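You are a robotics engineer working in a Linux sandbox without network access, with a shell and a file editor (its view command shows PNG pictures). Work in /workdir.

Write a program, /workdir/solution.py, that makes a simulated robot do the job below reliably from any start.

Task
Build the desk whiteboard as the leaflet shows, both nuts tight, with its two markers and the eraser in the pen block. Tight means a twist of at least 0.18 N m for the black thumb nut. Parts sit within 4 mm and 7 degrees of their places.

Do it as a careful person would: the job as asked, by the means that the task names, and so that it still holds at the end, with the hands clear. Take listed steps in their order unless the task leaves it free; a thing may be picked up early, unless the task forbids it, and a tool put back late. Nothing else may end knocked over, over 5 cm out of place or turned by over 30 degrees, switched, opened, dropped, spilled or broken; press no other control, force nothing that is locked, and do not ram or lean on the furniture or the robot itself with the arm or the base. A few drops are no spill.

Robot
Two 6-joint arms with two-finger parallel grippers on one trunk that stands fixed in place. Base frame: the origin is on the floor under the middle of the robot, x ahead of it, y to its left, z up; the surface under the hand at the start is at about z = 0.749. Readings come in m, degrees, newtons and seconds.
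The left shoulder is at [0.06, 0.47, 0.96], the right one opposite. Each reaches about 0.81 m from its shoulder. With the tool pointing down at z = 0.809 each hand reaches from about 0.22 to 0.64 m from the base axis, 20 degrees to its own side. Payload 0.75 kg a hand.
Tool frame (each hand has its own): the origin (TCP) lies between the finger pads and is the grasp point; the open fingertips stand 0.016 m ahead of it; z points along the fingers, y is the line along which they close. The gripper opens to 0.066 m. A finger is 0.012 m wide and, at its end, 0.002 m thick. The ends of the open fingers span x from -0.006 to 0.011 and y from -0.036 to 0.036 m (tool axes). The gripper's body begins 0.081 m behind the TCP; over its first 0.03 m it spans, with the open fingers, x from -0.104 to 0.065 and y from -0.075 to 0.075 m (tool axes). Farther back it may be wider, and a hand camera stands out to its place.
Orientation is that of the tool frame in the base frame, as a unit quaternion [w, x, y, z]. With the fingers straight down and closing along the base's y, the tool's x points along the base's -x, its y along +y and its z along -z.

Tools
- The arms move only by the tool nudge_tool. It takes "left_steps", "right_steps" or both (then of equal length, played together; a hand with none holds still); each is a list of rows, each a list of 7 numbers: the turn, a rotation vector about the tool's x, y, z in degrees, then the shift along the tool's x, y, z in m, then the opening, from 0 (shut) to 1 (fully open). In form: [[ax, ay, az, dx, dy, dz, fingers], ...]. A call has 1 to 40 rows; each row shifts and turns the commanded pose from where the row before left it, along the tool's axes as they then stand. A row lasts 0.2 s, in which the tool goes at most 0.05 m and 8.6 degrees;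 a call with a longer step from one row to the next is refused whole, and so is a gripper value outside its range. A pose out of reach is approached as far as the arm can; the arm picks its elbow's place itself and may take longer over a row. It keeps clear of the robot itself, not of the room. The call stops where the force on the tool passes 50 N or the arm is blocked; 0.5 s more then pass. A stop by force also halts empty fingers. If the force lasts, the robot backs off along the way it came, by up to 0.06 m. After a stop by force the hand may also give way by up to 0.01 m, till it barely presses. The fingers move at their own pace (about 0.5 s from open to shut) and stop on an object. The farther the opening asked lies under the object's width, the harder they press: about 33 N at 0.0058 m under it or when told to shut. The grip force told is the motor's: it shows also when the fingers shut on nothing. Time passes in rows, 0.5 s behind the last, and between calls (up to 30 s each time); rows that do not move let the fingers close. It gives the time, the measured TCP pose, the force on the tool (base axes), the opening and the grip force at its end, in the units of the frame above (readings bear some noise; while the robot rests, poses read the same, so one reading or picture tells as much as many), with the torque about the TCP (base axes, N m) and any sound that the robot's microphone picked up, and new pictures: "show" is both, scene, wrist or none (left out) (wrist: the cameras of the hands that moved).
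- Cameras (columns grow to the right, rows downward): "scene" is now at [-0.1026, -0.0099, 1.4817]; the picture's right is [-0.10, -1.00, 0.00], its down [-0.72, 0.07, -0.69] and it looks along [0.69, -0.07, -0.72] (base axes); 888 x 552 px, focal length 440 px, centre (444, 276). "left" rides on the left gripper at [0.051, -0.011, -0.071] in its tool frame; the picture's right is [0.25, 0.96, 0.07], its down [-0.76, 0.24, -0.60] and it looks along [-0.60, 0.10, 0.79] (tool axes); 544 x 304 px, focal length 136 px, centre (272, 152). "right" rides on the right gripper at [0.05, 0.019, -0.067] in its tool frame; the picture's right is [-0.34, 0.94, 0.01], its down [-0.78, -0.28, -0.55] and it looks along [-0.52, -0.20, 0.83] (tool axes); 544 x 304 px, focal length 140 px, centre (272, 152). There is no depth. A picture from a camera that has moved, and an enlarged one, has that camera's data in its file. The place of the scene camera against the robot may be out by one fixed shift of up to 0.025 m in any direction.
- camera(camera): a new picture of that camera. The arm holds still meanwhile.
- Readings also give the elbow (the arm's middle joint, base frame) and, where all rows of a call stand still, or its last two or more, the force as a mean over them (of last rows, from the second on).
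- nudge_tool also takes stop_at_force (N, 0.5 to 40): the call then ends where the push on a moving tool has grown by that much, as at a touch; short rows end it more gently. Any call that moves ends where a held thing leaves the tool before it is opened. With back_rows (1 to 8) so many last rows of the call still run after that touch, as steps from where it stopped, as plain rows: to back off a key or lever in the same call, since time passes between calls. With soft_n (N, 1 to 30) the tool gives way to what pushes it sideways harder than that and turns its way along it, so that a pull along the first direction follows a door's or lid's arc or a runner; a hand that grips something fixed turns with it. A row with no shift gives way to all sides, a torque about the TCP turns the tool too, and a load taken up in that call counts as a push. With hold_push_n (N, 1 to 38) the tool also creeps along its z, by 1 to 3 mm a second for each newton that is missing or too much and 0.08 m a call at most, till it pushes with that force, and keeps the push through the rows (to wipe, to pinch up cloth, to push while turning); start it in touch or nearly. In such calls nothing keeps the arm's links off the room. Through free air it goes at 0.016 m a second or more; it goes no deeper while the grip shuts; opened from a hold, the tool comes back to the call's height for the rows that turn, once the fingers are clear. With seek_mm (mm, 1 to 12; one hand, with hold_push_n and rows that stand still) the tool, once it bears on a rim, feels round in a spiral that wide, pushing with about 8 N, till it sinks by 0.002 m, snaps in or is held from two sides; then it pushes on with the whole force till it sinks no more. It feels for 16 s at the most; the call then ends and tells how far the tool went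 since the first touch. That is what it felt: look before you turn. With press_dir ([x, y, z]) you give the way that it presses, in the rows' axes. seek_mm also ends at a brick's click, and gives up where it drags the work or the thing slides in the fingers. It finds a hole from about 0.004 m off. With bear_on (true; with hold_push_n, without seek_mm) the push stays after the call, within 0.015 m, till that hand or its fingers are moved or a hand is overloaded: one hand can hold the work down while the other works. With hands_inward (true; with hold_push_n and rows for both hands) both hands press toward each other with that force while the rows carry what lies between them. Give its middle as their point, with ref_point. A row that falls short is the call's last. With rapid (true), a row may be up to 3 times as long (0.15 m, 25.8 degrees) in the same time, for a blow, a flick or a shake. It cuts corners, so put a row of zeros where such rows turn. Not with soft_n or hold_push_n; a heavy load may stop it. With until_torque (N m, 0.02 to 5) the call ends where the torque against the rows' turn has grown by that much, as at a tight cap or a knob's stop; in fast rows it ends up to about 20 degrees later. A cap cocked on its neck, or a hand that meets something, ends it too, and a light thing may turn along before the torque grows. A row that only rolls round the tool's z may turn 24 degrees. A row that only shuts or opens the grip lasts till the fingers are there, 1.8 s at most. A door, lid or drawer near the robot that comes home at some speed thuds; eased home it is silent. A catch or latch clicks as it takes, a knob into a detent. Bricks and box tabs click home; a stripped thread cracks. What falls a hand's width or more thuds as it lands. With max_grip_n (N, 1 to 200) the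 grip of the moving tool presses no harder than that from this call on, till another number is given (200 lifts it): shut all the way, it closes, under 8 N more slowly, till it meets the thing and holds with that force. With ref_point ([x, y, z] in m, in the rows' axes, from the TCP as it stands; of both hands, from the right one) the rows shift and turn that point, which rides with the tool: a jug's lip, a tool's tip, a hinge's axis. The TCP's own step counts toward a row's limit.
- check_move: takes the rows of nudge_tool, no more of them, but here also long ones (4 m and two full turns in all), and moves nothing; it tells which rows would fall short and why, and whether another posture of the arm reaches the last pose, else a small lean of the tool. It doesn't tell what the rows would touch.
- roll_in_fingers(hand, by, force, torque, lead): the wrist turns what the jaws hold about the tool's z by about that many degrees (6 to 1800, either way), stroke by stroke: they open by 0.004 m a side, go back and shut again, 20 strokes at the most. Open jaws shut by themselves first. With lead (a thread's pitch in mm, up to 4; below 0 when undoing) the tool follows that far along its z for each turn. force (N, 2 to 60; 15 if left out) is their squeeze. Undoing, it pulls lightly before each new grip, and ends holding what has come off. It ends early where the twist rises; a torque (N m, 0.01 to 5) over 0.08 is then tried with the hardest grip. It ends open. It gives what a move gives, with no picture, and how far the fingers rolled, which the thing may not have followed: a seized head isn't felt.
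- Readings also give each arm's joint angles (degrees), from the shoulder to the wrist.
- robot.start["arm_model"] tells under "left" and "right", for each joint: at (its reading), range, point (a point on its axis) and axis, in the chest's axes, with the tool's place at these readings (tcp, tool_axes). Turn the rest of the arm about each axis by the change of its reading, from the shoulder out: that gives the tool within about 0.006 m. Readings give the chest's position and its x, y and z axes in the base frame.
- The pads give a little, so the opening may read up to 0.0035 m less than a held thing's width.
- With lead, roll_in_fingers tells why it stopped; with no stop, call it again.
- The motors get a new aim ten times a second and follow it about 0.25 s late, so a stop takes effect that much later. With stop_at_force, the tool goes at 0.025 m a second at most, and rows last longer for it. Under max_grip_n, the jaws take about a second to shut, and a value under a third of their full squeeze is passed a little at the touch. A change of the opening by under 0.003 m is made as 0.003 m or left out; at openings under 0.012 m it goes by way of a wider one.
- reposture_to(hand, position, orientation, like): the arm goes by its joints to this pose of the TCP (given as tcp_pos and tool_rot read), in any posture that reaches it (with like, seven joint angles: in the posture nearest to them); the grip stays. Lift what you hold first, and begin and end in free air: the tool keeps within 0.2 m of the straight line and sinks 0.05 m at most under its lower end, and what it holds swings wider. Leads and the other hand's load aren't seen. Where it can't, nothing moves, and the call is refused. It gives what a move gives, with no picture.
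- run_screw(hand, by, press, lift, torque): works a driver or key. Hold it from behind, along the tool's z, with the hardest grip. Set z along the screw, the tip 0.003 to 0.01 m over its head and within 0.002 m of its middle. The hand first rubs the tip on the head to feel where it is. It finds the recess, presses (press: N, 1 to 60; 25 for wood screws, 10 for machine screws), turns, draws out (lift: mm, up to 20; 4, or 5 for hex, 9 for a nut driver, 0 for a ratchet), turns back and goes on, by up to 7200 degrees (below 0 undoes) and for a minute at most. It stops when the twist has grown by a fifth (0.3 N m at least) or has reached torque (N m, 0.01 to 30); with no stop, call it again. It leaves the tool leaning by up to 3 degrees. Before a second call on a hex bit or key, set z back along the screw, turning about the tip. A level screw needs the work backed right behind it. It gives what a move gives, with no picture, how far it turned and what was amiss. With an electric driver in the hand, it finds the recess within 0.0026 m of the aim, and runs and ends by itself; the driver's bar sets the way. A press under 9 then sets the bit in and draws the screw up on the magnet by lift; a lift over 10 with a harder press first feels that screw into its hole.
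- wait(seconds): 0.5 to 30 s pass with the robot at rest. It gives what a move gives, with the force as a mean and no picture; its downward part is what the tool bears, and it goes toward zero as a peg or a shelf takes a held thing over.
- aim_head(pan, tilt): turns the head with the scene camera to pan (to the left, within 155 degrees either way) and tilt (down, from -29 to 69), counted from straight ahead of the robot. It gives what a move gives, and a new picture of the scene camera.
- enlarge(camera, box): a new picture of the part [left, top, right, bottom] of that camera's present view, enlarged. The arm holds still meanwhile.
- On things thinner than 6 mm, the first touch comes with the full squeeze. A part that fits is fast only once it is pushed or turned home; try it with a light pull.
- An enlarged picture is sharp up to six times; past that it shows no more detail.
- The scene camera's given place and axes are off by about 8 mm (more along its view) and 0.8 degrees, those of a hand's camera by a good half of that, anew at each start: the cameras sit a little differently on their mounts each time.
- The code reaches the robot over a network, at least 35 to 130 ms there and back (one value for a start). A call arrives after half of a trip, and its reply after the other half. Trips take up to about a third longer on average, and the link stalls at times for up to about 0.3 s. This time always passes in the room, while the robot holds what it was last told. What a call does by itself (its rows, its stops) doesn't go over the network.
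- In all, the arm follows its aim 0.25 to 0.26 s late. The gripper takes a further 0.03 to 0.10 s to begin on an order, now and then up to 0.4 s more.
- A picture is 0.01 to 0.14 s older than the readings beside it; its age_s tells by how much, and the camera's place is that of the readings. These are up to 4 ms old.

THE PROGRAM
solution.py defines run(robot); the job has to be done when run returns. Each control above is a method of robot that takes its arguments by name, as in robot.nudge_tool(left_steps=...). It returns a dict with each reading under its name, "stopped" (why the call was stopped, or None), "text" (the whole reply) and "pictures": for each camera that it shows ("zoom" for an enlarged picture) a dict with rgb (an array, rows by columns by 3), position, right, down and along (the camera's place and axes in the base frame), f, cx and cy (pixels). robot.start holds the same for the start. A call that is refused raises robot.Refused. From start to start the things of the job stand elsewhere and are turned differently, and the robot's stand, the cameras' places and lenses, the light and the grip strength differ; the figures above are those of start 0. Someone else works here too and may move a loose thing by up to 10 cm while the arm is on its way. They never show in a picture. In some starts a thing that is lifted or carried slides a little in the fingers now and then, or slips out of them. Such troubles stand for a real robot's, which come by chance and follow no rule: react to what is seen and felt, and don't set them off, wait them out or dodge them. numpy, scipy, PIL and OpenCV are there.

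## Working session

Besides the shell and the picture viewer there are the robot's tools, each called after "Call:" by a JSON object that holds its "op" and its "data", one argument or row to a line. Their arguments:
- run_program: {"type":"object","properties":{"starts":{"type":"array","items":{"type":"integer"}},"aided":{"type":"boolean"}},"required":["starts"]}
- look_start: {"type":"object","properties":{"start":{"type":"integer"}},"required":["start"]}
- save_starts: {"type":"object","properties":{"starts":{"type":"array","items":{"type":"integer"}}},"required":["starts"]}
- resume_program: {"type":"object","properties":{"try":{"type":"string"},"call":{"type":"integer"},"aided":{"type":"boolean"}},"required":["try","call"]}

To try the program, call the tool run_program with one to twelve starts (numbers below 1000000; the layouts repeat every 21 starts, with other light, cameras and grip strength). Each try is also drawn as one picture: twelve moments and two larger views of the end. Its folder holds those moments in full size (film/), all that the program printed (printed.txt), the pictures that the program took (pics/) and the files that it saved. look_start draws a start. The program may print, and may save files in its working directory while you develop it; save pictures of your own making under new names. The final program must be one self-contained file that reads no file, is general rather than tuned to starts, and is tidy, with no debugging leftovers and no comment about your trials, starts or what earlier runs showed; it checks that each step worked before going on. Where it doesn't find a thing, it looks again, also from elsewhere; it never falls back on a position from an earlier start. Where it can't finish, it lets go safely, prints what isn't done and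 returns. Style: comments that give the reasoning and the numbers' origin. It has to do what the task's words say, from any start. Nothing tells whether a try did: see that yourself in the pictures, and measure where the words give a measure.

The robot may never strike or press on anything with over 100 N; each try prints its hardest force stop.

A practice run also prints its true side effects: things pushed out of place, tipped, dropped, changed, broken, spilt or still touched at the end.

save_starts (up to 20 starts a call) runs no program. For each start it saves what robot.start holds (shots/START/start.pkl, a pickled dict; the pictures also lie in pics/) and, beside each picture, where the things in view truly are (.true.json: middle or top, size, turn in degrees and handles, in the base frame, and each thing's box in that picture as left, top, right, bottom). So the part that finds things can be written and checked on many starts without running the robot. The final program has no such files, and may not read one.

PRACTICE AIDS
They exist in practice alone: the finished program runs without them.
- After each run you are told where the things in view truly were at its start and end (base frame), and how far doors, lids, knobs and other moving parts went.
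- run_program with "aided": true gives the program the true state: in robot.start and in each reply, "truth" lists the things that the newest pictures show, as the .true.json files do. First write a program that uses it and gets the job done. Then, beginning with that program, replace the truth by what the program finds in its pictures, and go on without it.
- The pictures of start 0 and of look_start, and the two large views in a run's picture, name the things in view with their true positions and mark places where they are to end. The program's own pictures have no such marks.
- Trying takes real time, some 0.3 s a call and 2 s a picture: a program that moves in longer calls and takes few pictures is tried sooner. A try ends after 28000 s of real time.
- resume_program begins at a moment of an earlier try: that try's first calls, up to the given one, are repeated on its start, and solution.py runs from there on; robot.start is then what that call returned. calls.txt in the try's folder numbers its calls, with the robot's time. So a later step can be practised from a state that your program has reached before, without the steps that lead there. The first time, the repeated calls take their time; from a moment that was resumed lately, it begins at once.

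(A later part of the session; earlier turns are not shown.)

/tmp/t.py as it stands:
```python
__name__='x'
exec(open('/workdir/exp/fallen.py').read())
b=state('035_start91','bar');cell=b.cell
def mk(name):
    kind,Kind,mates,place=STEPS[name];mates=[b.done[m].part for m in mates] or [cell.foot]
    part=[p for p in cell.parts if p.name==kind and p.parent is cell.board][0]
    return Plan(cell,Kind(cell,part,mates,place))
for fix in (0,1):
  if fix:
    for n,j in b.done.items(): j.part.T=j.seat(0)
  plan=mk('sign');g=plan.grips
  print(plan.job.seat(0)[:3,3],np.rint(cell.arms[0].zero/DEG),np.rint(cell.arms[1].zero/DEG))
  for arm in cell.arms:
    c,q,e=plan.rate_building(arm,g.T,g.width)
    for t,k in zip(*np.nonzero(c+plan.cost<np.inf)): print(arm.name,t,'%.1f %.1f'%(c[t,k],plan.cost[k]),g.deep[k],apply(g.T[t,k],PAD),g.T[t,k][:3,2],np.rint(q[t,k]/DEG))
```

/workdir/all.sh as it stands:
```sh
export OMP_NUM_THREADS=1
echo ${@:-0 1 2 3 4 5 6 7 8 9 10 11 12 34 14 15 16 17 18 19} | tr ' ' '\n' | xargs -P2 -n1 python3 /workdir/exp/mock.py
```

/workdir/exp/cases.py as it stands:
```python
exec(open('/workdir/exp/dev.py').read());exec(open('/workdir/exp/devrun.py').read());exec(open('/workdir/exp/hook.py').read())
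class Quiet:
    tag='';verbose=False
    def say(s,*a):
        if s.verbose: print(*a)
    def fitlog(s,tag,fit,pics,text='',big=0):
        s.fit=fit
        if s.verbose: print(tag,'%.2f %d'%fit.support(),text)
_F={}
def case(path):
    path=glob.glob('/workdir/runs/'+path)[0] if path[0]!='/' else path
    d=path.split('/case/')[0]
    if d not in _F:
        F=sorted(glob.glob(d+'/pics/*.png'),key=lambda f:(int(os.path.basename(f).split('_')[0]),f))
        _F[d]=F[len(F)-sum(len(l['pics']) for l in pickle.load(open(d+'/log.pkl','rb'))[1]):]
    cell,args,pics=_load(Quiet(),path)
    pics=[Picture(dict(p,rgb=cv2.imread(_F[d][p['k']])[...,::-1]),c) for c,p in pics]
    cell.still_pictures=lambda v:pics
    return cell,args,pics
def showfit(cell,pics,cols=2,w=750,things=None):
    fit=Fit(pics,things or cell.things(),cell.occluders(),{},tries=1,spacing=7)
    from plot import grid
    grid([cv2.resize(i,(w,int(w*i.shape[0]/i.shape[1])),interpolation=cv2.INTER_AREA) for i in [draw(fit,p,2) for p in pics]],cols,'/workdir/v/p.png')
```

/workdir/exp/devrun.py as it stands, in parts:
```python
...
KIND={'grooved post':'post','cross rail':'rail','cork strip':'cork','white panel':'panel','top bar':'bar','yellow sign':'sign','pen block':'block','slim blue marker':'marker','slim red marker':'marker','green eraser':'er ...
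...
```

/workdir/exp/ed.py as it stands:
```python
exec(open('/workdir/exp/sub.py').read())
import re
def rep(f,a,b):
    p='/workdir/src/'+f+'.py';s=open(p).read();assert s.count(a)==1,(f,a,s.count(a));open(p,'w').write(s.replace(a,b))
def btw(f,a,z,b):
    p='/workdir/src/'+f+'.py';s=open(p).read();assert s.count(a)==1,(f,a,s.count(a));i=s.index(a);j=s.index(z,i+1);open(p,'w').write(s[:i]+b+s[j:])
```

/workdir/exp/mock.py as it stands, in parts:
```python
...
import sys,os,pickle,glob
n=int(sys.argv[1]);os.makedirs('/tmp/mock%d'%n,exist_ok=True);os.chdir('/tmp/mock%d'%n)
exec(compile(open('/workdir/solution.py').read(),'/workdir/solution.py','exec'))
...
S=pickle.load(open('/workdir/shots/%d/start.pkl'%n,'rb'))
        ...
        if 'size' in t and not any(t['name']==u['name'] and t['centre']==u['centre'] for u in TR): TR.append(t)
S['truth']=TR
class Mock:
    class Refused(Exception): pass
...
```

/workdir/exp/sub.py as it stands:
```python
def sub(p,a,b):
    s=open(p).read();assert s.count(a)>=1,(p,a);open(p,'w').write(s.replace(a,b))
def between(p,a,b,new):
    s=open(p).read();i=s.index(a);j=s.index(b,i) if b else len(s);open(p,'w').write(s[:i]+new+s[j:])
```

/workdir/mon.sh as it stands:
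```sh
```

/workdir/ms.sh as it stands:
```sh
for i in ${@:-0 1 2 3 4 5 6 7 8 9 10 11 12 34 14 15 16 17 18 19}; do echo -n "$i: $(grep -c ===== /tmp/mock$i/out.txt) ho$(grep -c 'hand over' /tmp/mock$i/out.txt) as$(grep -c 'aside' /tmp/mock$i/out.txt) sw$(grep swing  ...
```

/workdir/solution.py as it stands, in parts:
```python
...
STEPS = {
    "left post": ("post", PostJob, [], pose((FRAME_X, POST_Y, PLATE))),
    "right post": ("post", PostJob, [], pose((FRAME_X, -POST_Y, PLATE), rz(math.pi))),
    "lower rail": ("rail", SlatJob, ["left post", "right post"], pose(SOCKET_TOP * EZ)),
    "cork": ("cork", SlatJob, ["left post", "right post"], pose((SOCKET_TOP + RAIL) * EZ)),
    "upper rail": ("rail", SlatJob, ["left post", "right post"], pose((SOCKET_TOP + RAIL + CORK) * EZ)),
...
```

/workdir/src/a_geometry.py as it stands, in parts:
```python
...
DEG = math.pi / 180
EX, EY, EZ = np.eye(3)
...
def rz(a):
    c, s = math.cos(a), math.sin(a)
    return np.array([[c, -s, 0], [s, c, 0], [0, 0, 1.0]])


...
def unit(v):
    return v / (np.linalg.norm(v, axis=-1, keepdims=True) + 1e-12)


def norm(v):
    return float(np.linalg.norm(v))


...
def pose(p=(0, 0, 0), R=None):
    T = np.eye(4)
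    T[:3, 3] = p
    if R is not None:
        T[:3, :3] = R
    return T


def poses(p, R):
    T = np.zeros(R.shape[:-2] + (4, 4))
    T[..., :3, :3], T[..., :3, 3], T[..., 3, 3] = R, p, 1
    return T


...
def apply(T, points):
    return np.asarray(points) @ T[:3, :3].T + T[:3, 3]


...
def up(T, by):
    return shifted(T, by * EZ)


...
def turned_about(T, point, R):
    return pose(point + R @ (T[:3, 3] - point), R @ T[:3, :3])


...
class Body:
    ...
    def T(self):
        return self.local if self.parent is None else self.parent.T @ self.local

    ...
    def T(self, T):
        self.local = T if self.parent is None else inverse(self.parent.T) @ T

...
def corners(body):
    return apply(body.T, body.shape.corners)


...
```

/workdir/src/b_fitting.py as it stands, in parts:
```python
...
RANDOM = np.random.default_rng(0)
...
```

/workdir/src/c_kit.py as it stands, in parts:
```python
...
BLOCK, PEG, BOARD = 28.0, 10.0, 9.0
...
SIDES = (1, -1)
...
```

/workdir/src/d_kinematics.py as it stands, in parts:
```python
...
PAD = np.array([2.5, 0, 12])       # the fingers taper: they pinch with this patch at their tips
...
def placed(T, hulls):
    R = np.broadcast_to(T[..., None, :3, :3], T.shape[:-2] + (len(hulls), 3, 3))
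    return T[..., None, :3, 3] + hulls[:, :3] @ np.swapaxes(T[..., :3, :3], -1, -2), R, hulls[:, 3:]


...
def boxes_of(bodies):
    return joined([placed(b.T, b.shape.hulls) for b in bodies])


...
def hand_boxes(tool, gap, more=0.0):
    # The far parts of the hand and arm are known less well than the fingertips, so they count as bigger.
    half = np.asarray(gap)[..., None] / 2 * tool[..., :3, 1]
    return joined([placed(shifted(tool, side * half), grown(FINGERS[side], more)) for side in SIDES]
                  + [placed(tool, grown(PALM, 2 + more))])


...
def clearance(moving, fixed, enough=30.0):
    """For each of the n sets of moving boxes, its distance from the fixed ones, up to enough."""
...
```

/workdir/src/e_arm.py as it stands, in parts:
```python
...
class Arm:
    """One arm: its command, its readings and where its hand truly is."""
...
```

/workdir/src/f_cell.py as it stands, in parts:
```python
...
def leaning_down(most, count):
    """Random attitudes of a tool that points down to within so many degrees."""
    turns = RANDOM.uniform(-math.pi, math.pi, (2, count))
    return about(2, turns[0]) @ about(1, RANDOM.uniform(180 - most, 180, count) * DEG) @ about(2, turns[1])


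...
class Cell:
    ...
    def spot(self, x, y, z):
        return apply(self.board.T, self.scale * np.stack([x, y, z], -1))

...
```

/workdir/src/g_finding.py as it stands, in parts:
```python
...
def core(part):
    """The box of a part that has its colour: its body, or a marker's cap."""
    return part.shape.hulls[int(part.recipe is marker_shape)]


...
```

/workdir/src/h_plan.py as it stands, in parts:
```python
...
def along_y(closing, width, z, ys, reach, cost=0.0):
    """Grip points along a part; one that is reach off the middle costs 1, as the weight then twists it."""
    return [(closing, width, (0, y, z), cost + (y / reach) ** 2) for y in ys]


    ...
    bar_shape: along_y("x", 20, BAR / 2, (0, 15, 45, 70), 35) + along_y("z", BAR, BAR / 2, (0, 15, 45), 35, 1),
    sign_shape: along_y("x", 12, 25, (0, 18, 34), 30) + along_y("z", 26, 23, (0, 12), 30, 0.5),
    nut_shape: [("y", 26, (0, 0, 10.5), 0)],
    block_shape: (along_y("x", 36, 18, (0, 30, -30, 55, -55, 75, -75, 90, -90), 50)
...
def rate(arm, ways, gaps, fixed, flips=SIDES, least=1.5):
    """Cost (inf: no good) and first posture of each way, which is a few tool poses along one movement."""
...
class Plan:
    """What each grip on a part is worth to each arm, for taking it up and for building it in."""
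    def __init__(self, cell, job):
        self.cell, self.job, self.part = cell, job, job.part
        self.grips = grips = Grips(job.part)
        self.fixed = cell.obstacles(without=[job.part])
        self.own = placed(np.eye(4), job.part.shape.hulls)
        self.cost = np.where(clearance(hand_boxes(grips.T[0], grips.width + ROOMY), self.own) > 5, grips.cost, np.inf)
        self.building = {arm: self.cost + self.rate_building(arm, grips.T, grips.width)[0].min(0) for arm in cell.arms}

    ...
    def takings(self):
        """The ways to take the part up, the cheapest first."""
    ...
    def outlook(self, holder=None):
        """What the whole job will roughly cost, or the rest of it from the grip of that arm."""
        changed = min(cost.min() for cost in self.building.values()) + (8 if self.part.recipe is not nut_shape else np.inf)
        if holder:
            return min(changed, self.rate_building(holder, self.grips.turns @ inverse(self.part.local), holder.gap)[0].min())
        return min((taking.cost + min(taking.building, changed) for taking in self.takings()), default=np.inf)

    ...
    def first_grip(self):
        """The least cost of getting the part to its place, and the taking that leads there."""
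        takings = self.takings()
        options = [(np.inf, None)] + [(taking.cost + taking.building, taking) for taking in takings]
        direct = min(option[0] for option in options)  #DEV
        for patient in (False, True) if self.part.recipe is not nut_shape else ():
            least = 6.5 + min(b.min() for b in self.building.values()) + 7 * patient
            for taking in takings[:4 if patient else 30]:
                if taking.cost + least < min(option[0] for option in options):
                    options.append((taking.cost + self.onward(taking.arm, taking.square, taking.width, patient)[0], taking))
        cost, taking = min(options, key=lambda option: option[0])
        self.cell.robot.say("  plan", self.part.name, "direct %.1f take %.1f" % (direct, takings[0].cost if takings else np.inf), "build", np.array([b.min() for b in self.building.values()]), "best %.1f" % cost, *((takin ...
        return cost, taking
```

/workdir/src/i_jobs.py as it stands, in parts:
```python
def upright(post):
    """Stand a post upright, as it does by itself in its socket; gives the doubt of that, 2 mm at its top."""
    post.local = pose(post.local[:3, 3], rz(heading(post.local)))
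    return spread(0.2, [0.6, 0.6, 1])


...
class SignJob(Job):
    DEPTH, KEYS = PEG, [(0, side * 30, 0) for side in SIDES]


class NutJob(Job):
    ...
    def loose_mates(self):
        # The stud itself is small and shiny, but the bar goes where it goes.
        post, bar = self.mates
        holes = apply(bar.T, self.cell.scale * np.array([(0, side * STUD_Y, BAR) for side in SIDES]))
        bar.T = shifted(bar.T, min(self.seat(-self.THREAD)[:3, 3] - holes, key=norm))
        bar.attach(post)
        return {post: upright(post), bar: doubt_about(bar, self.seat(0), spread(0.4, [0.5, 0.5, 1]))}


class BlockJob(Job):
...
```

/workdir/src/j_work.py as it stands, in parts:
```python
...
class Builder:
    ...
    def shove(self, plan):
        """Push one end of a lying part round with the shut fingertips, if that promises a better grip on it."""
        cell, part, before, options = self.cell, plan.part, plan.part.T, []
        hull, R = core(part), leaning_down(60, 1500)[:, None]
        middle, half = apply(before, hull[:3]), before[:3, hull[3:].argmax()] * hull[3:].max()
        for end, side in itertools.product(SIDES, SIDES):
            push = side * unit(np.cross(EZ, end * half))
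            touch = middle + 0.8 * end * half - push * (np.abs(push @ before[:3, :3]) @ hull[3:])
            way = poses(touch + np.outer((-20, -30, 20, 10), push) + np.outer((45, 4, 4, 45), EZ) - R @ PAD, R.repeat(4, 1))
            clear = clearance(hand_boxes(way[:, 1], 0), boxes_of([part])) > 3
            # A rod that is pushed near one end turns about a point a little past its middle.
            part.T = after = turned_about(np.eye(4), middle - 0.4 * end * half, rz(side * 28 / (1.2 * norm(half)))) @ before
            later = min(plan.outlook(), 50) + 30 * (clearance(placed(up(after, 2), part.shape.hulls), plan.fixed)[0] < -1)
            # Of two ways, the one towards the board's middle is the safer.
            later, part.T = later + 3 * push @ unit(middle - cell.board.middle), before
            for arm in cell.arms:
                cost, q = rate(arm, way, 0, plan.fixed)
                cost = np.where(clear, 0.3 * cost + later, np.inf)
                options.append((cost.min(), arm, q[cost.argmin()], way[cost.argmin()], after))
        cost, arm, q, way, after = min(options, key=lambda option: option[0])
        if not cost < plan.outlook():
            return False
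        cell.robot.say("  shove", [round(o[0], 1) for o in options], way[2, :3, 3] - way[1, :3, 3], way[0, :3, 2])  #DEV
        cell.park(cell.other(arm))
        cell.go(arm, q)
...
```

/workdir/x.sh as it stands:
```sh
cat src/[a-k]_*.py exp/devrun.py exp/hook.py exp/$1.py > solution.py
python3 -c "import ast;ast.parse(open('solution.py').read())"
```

```bash
cd /workdir && python3 - <<'E'
import glob,re,numpy as np
np.set_printoptions(precision=1,suppress=True,linewidth=200)
for tag in ('pre','near','at','shut on \S+'):
  A=[]
  for f in sorted(glob.glob('/workdir/runs/03[2-5]*/out.txt')):
    for n,m in re.findall(r'\[(\d+) t[^\]]*\]     %s err \[(.*?)\].*gap \S+\n'%tag,open(f).read()): A.append((round(float(np.linalg.norm(np.array(m.split(),float)[:3])),1),f[14:26],n))
  A.sort();print(tag,len(A),np.percentile([a[0] for a in A],[50,90,97]),A[-6:])
E
cat > /tmp/p.py <<'E'
exec(open('/workdir/exp/ed.py').read())
rep('i_jobs','''        post, bar = self.mates
''','''        post, bar = self.mates
        play = upright(post)
''')
rep('i_jobs','''{post: upright(post), bar:''','''{post: play, bar:''')
rep('h_plan','''        self.building = {arm:''','''        self.passable = job.part.recipe is not nut_shape      # whether there is room on it for two hands at once
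        self.building = {arm:''')
rep('h_plan','''(8 if self.part.recipe is not nut_shape else np.inf)''','''(8 if self.passable else np.inf)''')
rep('h_plan','''        for patient in (False, True) if self.part.recipe is not nut_shape else ():
            least = 6.5 + min(b.min() for b in self.building.values()) + 7 * patient
            for taking in takings[:4 if patient else 30]:
                if taking.cost + least < min(option[0] for option in options):
''','''        for patient in (False, True) if self.passable else ():
            least = 6.5 + min(b.min() for b in self.building.values()) + 7 * patient
            # Thinking takes time too, so the farther down the list, the more a taking has to promise.
            for n, taking in enumerate(takings[:4 if patient else 200]):
                if taking.cost + least + n / 15 < min(option[0] for option in options):
''')
rep('h_plan','''    sign_shape: along_y("x", 12, 25, (0, 18, 34), 30) + along_y("z", 26, 23, (0, 12), 30, 0.5),
''','''    sign_shape: (along_y("x", 12, 25, (0, 18, 34), 30) + along_y("x", 12, 29, (34,), 30, 1)
                 + along_y("z", 26, 23, (0, 12), 30, 0.5)),
''')
rep('i_jobs','''    DEPTH, KEYS = PEG, [(0, side * 30, 0) for side in SIDES]
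''','''    DEPTH, SLIDES, GENTLE, KEYS = PEG, (0, 3), 1.5, [(0, side * 30, 0) for side in SIDES]
''')
E
python3 /tmp/p.py; echo "  print(plan.first_grip()[0],time.process_time())" >> /tmp/t.py; python3 /tmp/t.py; grep -n 'def meeting(' -A6 src/h_plan.py | head -3
```

```text
pre 292 [1.8 3.6 4.6] [(5.1, '035_start118', '1166'), (5.2, '033_start93/', '795'), (5.3, '035_start86/', '340'), (5.7, '032_start87/', '1305'), (6.1, '035_start118', '1256'), (7.7, '032_start87/', '1609')]
near 292 [1.3 2.8 3.7] [(4.0, '032_start87/', '1614'), (4.4, '035_start111', '1354'), (4.5, '035_start118', '1261'), (4.6, '032_start103', '298'), (4.8, '032_start87/', '103'), (4.9, '032_start87/', '1310')]
at 292 [1.1 2.2 2.8] [(3.2, '035_start118', '1262'), (3.3, '032_start87/', '1311'), (3.3, '035_start122', '1477'), (4.1, '032_start103', '299'), (5.0, '035_start86/', '370'), (13.7, '035_start111', '1355')]
shut on \S+ 292 [1.2 2.  2.4] [(2.6, '035_start91/', '511'), (2.9, '033_start98/', '701'), (2.9, '035_start86/', '109'), (3.1, '035_start122', '870'), (3.3, '032_start87/', '105'), (10.4, '035_start111', '1359')]
[604.51  26.05 952.61] [-1.  0. -0.  2. -2.  1.] [-1. -0. -0.  3. -0. -1.]
left 0 10.9 1.3 True [ 0.   32.4  23.82] [-0.   -0.87 -0.5 ] [ -23.   56.   26.  -55.   72. -111.]
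left 0 9.0 4.3 False [ 0.   35.   25.32] [-0.   -0.87 -0.5 ] [ -23.   55.   27.  -55.   72. -111.]
left 0 6.4 1.3 True [ 0.   32.4  23.82] [-0.   -0.97 -0.26] [-21.  52.  45. -76.  65. -90.]
left 0 3.3 4.3 False [ 0.  35.3 24.6] [-0.   -0.97 -0.26] [-21.  51.  45. -76.  65. -90.]
left 0 13.3 2.3 True [ 0.   32.4  27.64] [-0.   -0.87 -0.5 ] [ -23.   56.   25.  -54.   72. -112.]
left 0 11.1 5.3 False [ 0.   35.   29.14] [-0.   -0.87 -0.5 ] [ -23.   56.   26.  -54.   72. -111.]
left 0 2.1 2.3 True [ 0.   32.4  27.64] [-0.   -0.97 -0.26] [-21.  51.  44. -76.  65. -91.]
left 0 1.9 5.3 False [ 0.   35.3  28.41] [-0.   -0.97 -0.26] [-21.  51.  45. -76.  65. -91.]
12.292365505030494 1.475364569
[604.96  26.19 953.09] [-1.  0. -0.  2. -2.  1.] [-1. -0. -0.  3. -0. -1.]
left 0 10.9 1.3 True [ 0.   32.4  23.82] [-0.   -0.87 -0.5 ] [ -23.   56.   26.  -55.   72. -111.]
left 0 9.0 4.3 False [ 0.   35.   25.32] [-0.   -0.87 -0.5 ] [ -23.   55.   27.  -55.   71. -111.]
left 0 6.3 1.3 True [ 0.   32.4  23.82] [-0.   -0.97 -0.26] [-21.  52.  45. -76.  64. -90.]
left 0 3.4 4.3 False [ 0.  35.3 24.6] [-0.   -0.97 -0.26] [-21.  51.  45. -76.  65. -90.]
left 0 13.3 2.3 True [ 0.   32.4  27.64] [-0.   -0.87 -0.5 ] [ -23.   56.   25.  -54.   72. -112.]
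left 0 11.0 5.3 False [ 0.   35.   29.14] [-0.   -0.87 -0.5 ] [ -23.   56.   26.  -55.   72. -112.]
left 0 2.0 2.3 True [ 0.   32.4  27.64] [-0.   -0.97 -0.26] [-21.  51.  44. -76.  65. -91.]
left 0 1.8 5.3 False [ 0.   35.3  28.41] [-0.   -0.97 -0.26] [-21.  51.  45. -76.  65. -91.]
12.234151226650862 2.228796554
183:    def meeting(self, giver, held, width, worth):
184-        """The best hand-over from these grips: (cost, which of them, taker's grip, width, both postures)."""
185-        taker = self.cell.other(giver)<stdin>:3: SyntaxWarning: invalid escape sequence '\S'
```

```bash
cd /workdir && cat > /tmp/p.py <<'E'
exec(open('/workdir/exp/ed.py').read())
rep('h_plan','''        self.passable = job.part.recipe is not nut_shape      # whether there is room on it for two hands at once
''','''        # What a change of hands is expected to cost. On a nut there is no room for two hands at once.
        self.passing = np.inf if job.part.recipe is nut_shape else 8
''')
rep('h_plan','''(8 if self.passable else np.inf)''','''self.passing''')
rep('h_plan','''if self.passable else ():''','''if self.passing < np.inf else ():''')
rep('h_plan','''        cost, taking = min(options, key=lambda option: option[0])
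''','''        cost, taking = min(options, key=lambda option: option[0])
        if takings and not taking:
            self.passing += 20
''')
btw('j_work','''        """Push one end of a lying part round''','''            for arm in cell.arms:
                cost, q = rate(arm, way, 0''','''        """Push a lying part with the shut fingertips, if that promises a better grip on it."""
        cell, part, before, options = self.cell, plan.part, plan.part.T, []
        hull, R, run_up = core(part), leaning_down(60, 1500)[:, None], RANDOM.uniform(12, 30, (1500, 1))
        middle, half = apply(before, hull[:3]), before[:3, hull[3:].argmax()] * hull[3:].max()
        ahead = np.array([0, 0, 20, 10]) - run_up * (0.7, 1, 0, 0)
        for end, side in itertools.product((1, 0, -1), SIDES):
            push = side * unit(np.cross(EZ, half))
            touch = middle + 0.8 * end * half - push * (np.abs(push @ before[:3, :3]) @ hull[3:])
            way = poses(touch + ahead[..., None] * push + np.outer((45, 4, 4, 45), EZ) - R @ PAD, R.repeat(4, 1))
            clear = clearance(hand_boxes(way[:, 1], 0), boxes_of([part])) > 3
            # A rod that is pushed near one end turns about a point a little past its middle.
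            move = turned_about(np.eye(4), middle - 0.4 * end * half, rz(side * end * 28 / (1.2 * norm(half))))
            part.T = after = (move if end else pose(25 * push)) @ before
            later, part.T = plan.outlook(), before
            # Where one push is not enough, it has to lead towards the open stretch before the foot.
            astray = push @ unit(middle - cell.spot(-140, 0, 0))
            later = (min(later, 50) if astray < -0.3 else later) + 3 * astray
            later += 30 * (clearance(placed(up(after, 2), part.shape.hulls), plan.fixed)[0] < -1)
''')
E
python3 /tmp/p.py; cat > /tmp/t.py <<'E'
__name__='x'
exec(open('/workdir/exp/fallen.py').read())
Arm.nudges=0
for c in ('1193','1207','1226'):
  try: cell,args,pics=case('035_start96/case/%s*'%c)
  except Exception as e: print(c,e);continue
  part=[p for p in cell.parts if p.name=='block'][0]
  plan=Plan(cell,BlockJob(cell,part,[cell.foot],STEPS['block'][3]))
  print(part.middle)
  for t in plan.takings()[:3]: print('%.1f'%t.cost,t.arm.name,np.rint(t.posture/DEG),apply(t.grip,PAD),(part.T@t.grip)[:3,2],t.span)
  print(plan.first_grip()[0])
  cell.robot.verbose=True
  try: print(Builder(cell).shove(plan))
  except AttributeError as e: print(e)
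E
python3 /tmp/t.py | sed 's/np.float64//g'; ls runs/035_start96/case | grep '^12[0-3]' | tr '\n' ' '
```

```text
[224.15 -20.47 773.99]
8.8 left [-55.  27. 106. -42.  44.  77.] [ 0.   52.02 17.02] [-0.28 -0.42 -0.86] 43.50483382526119
8.8 right [ 63.  37.  83.  24.  54. -42.] [ 0.   52.02 17.02] [-0.23  0.28 -0.93] 43.504833825261194
8.8 left [ -54.   26.  106.  -42.   44. -102.] [ 0.   52.02 17.02] [-0.28 -0.42 -0.86] 43.50483382526119
18.854940274814545
False
[200.08 -19.27 768.66]
inf
  shove [(inf), (inf), (inf), (inf), (inf), (inf), (inf), (inf), (inf), (59.7), (inf), (inf)] [-36.59   2.92   0.  ] [-0.74  0.1  -0.67]
'Quiet' object has no attribute 'nudge_tool'
1226 list index out of range
1201_look.pkl 1204_inspect.pkl 1207_look.pkl 1215_look.pkl 1218_inspect.pkl 1232_look.pkl 1235_inspect.pkl 
```

```bash
cd /workdir && cat > /tmp/p.py <<'E'
exec(open('/workdir/exp/ed.py').read())
rep('j_work','''            later, part.T = plan.outlook(), before
''','''            # The desk ends about where the robot's deck begins.
            later, part.T = plan.outlook() if corners(part)[:, 0].min() > 215 else np.inf, before
''')
s=open('/workdir/exp/mock.py').read()
s=s.replace("n=int(sys.argv[1]);os.makedirs('/tmp/mock%d'%n,exist_ok=True);os.chdir('/tmp/mock%d'%n)","N=int(sys.argv[1]);n=N%100;os.makedirs('/tmp/mock%d'%N,exist_ok=True);os.chdir('/tmp/mock%d'%N)")
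s=s.replace("S['truth']=TR\n","""if N>=100:
    import copy;TR=copy.deepcopy(TR);G=np.random.default_rng(N);f=copy.deepcopy([t for t in TR if 'foot' in t['name']][0])
    while 1:
        x,y,a=G.uniform((.435,-.165,-7),(.58,.135,7));da=a-f['yaw']-90
        C=[np.r_[x,y,0]+rz(da*DEG)@(np.array(t['centre'])-[*f['centre'][:2],0]) for t in TR]
        if all(.225<c[0]<.7 for c,t in zip(C,TR) if t['name'] in KIND): break
    for t,c in zip(TR,C): t['centre']=c.tolist();t['yaw']+=da
    open('pose','w').write('%.0f,%.0f,%.0f'%(x*1e3,y*1e3,a))
S['truth']=TR
""")
open('/workdir/exp/mock.py','w').write(s)
s=open('/workdir/ms.sh').read().replace('echo -n "$i: ','echo -n "$i $(cat /tmp/mock$i/pose 2>/dev/null): ');open('/workdir/ms.sh','w').write(s)
E
python3 /tmp/p.py; sh x.sh full; time sh all.sh 7 112 && sh ms.sh 7 112
```

```text
7 : 14 ho9 as1 sw 72/30 56/45 c59] | 112 452,88,4: 14 ho4 as0 sw 136/0 64/30 c37] | 
real	1m4.435s
user	1m30.239s
sys	0m5.608s
```

```bash
cd /workdir && cp -r src bak/src_run036; (OMP_NUM_THREADS=1 nohup sh -c 'for k in 1 2 3; do for l in 00 01 02 03 04 05 06 07 08 09 10 11 12 34 14 15 16 17 18 19; do nice -n 19 timeout 900 python3 exp/mock.py $k$l; done; done' > /tmp/bg.txt 2>&1 &); (nohup sh mon.sh >/dev/null 2>&1 &); sleep 1
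```

```text
(no output)
```

Call:
{"op": "run_program", "data": {
  "starts": [112,127,117,123,119,124,105,113,130,120,121,115]
}}

```text
start 112: the simulator could not run this start; take another

start 127: the simulator could not run this start; take another

start 117: the simulator could not run this start; take another

start 123: the simulator could not run this start; take another

start 119: the simulator could not run this start; take another

start 124: the simulator could not run this start; take another

start 105: the simulator could not run this start; take another

start 113: the simulator could not run this start; take another

start 130: the simulator could not run this start; take another

start 120: the simulator could not run this start; take another

start 121: the simulator could not run this start; take another

start 115: the simulator could not run this start; take another
```

```bash
cd /workdir; ls runs | tail -20; tail -5 /tmp/mon.txt; ps aux --sort=-%cpu | head -8 | cut -c1-160; free -m; nproc; df -h /workdir | tail -1
```

```text
026_start88
026_start89
029_start109
029_start110
030_start110
031_start101
031_start90
032_start103
032_start87
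033_start93
033_start98
034_start102
035_start106
035_start111
035_start118
035_start122
035_start86
035_start91
035_start95
035_start96
21:36:47 3534 1.14 97 16 14 5 4 4 3 3 3 2 1 1 
21:36:57 3517 1.11 101 16 14 5 4 4 3 3 3 2 1 1 
21:37:07 3520 1.10 103 16 14 5 4 4 3 3 3 2 1 1 
21:37:17 3528 1.08 104 16 14 5 4 4 3 3 3 2 1 1 
21:37:27 3505 1.14 95 16 14 5 4 4 3 3 3 2 1 1 
USER       PID %CPU %MEM    VSZ   RSS TTY      STAT START   TIME COMMAND
root         1  0.3  0.3  67200 14720 ?        S<Ll 07:06   3:14 /process_api --firecracker-init --addr 0.0.0.0:2024 --max-ws-buffer-size 32768 --block-local-co
root      8166  0.3  0.0      0     0 ?        R    13:15   1:44 [kdamond.0]
root     13651  0.0  0.0      0     0 ?        I    19:45   0:02 [kworker/0:0-cgroup_pidlist_destroy]
root        15  0.0  0.0      0     0 ?        I    07:06   0:11 [rcu_preempt]
root        43  0.0  0.0      0     0 ?        SN   07:06   0:07 [khugepaged]
               total        used        free      shared  buff/cache   available
Mem:            3984         477        3399          13         385        3507
Swap:              0           0           0
2
/dev/vda        252G   11G   71G  14% /
```

```bash
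cd /workdir; wc -l src/*.py; cat x.sh all.sh ms.sh
```

```text
   258 src/a_geometry.py
   244 src/b_fitting.py
   143 src/c_kit.py
   245 src/d_kinematics.py
   249 src/e_arm.py
   325 src/f_cell.py
   457 src/g_finding.py
   248 src/h_plan.py
   168 src/i_jobs.py
   570 src/j_work.py
    43 src/k_run.py
    24 src/kin0.py
    19 src/plot.py
  2993 total
cat src/[a-k]_*.py exp/devrun.py exp/hook.py exp/$1.py > solution.py
python3 -c "import ast;ast.parse(open('solution.py').read())"
export OMP_NUM_THREADS=1
echo ${@:-0 1 2 3 4 5 6 7 8 9 10 11 12 34 14 15 16 17 18 19} | tr ' ' '\n' | xargs -P2 -n1 python3 /workdir/exp/mock.py
for i in ${@:-0 1 2 3 4 5 6 7 8 9 10 11 12 34 14 15 16 17 18 19}; do echo -n "$i $(cat /tmp/mock$i/pose 2>/dev/null): $(grep -c ===== /tmp/mock$i/out.txt) ho$(grep -c 'hand over' /tmp/mock$i/out.txt) as$(grep -c 'aside' /tmp/mock$i/out.txt) sw$(grep swing /tmp/mock$i/out.txt | awk '{printf " %s/%s",$7,$9}') $(tail -1 /tmp/mock$i/out.txt | cut -d' ' -f4) | "; grep 'SETBACK\|CRASH' /tmp/mock$i/out.txt | cut -c1-200 | head -1; done
```

```bash
cd /workdir; ps aux | grep -v grep | grep -i "mock\|mon.sh\|xargs" | cut -c1-200; ls -d /tmp/mock* | tr '\n' ' '
```

```text
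agent    18071  0.0  0.1   5260  4216 ?        S    21:31   0:00 sh -c for k in 1 2 3; do for l in 00 01 02 03 04 05 06 07 08 09 10 11 12 34 14 15 16 17 18 19; do nice -n 19 timeout 900 python3 exp/mo
agent    18073  0.0  0.1   5392  4112 ?        S    21:31   0:00 sh mon.sh
agent    18483  0.0  0.0   7696  3208 ?        SN   21:37   0:00 timeout 900 python3 exp/mock.py 106
/tmp/mock0 /tmp/mock1 /tmp/mock10 /tmp/mock100 /tmp/mock101 /tmp/mock102 /tmp/mock103 /tmp/mock104 /tmp/mock105 /tmp/mock106 /tmp/mock11 /tmp/mock112 /tmp/mock12 /tmp/mock14 /tmp/mock15 /tmp/mock16 /tmp/mock17 /tmp/mock18 /tmp/mock19 /tmp/mock2 /tmp/mock3 /tmp/mock34 /tmp/mock4 /tmp/mock5 /tmp/mock6 /tmp/mock7 /tmp/mock8 /tmp/mock9 
```

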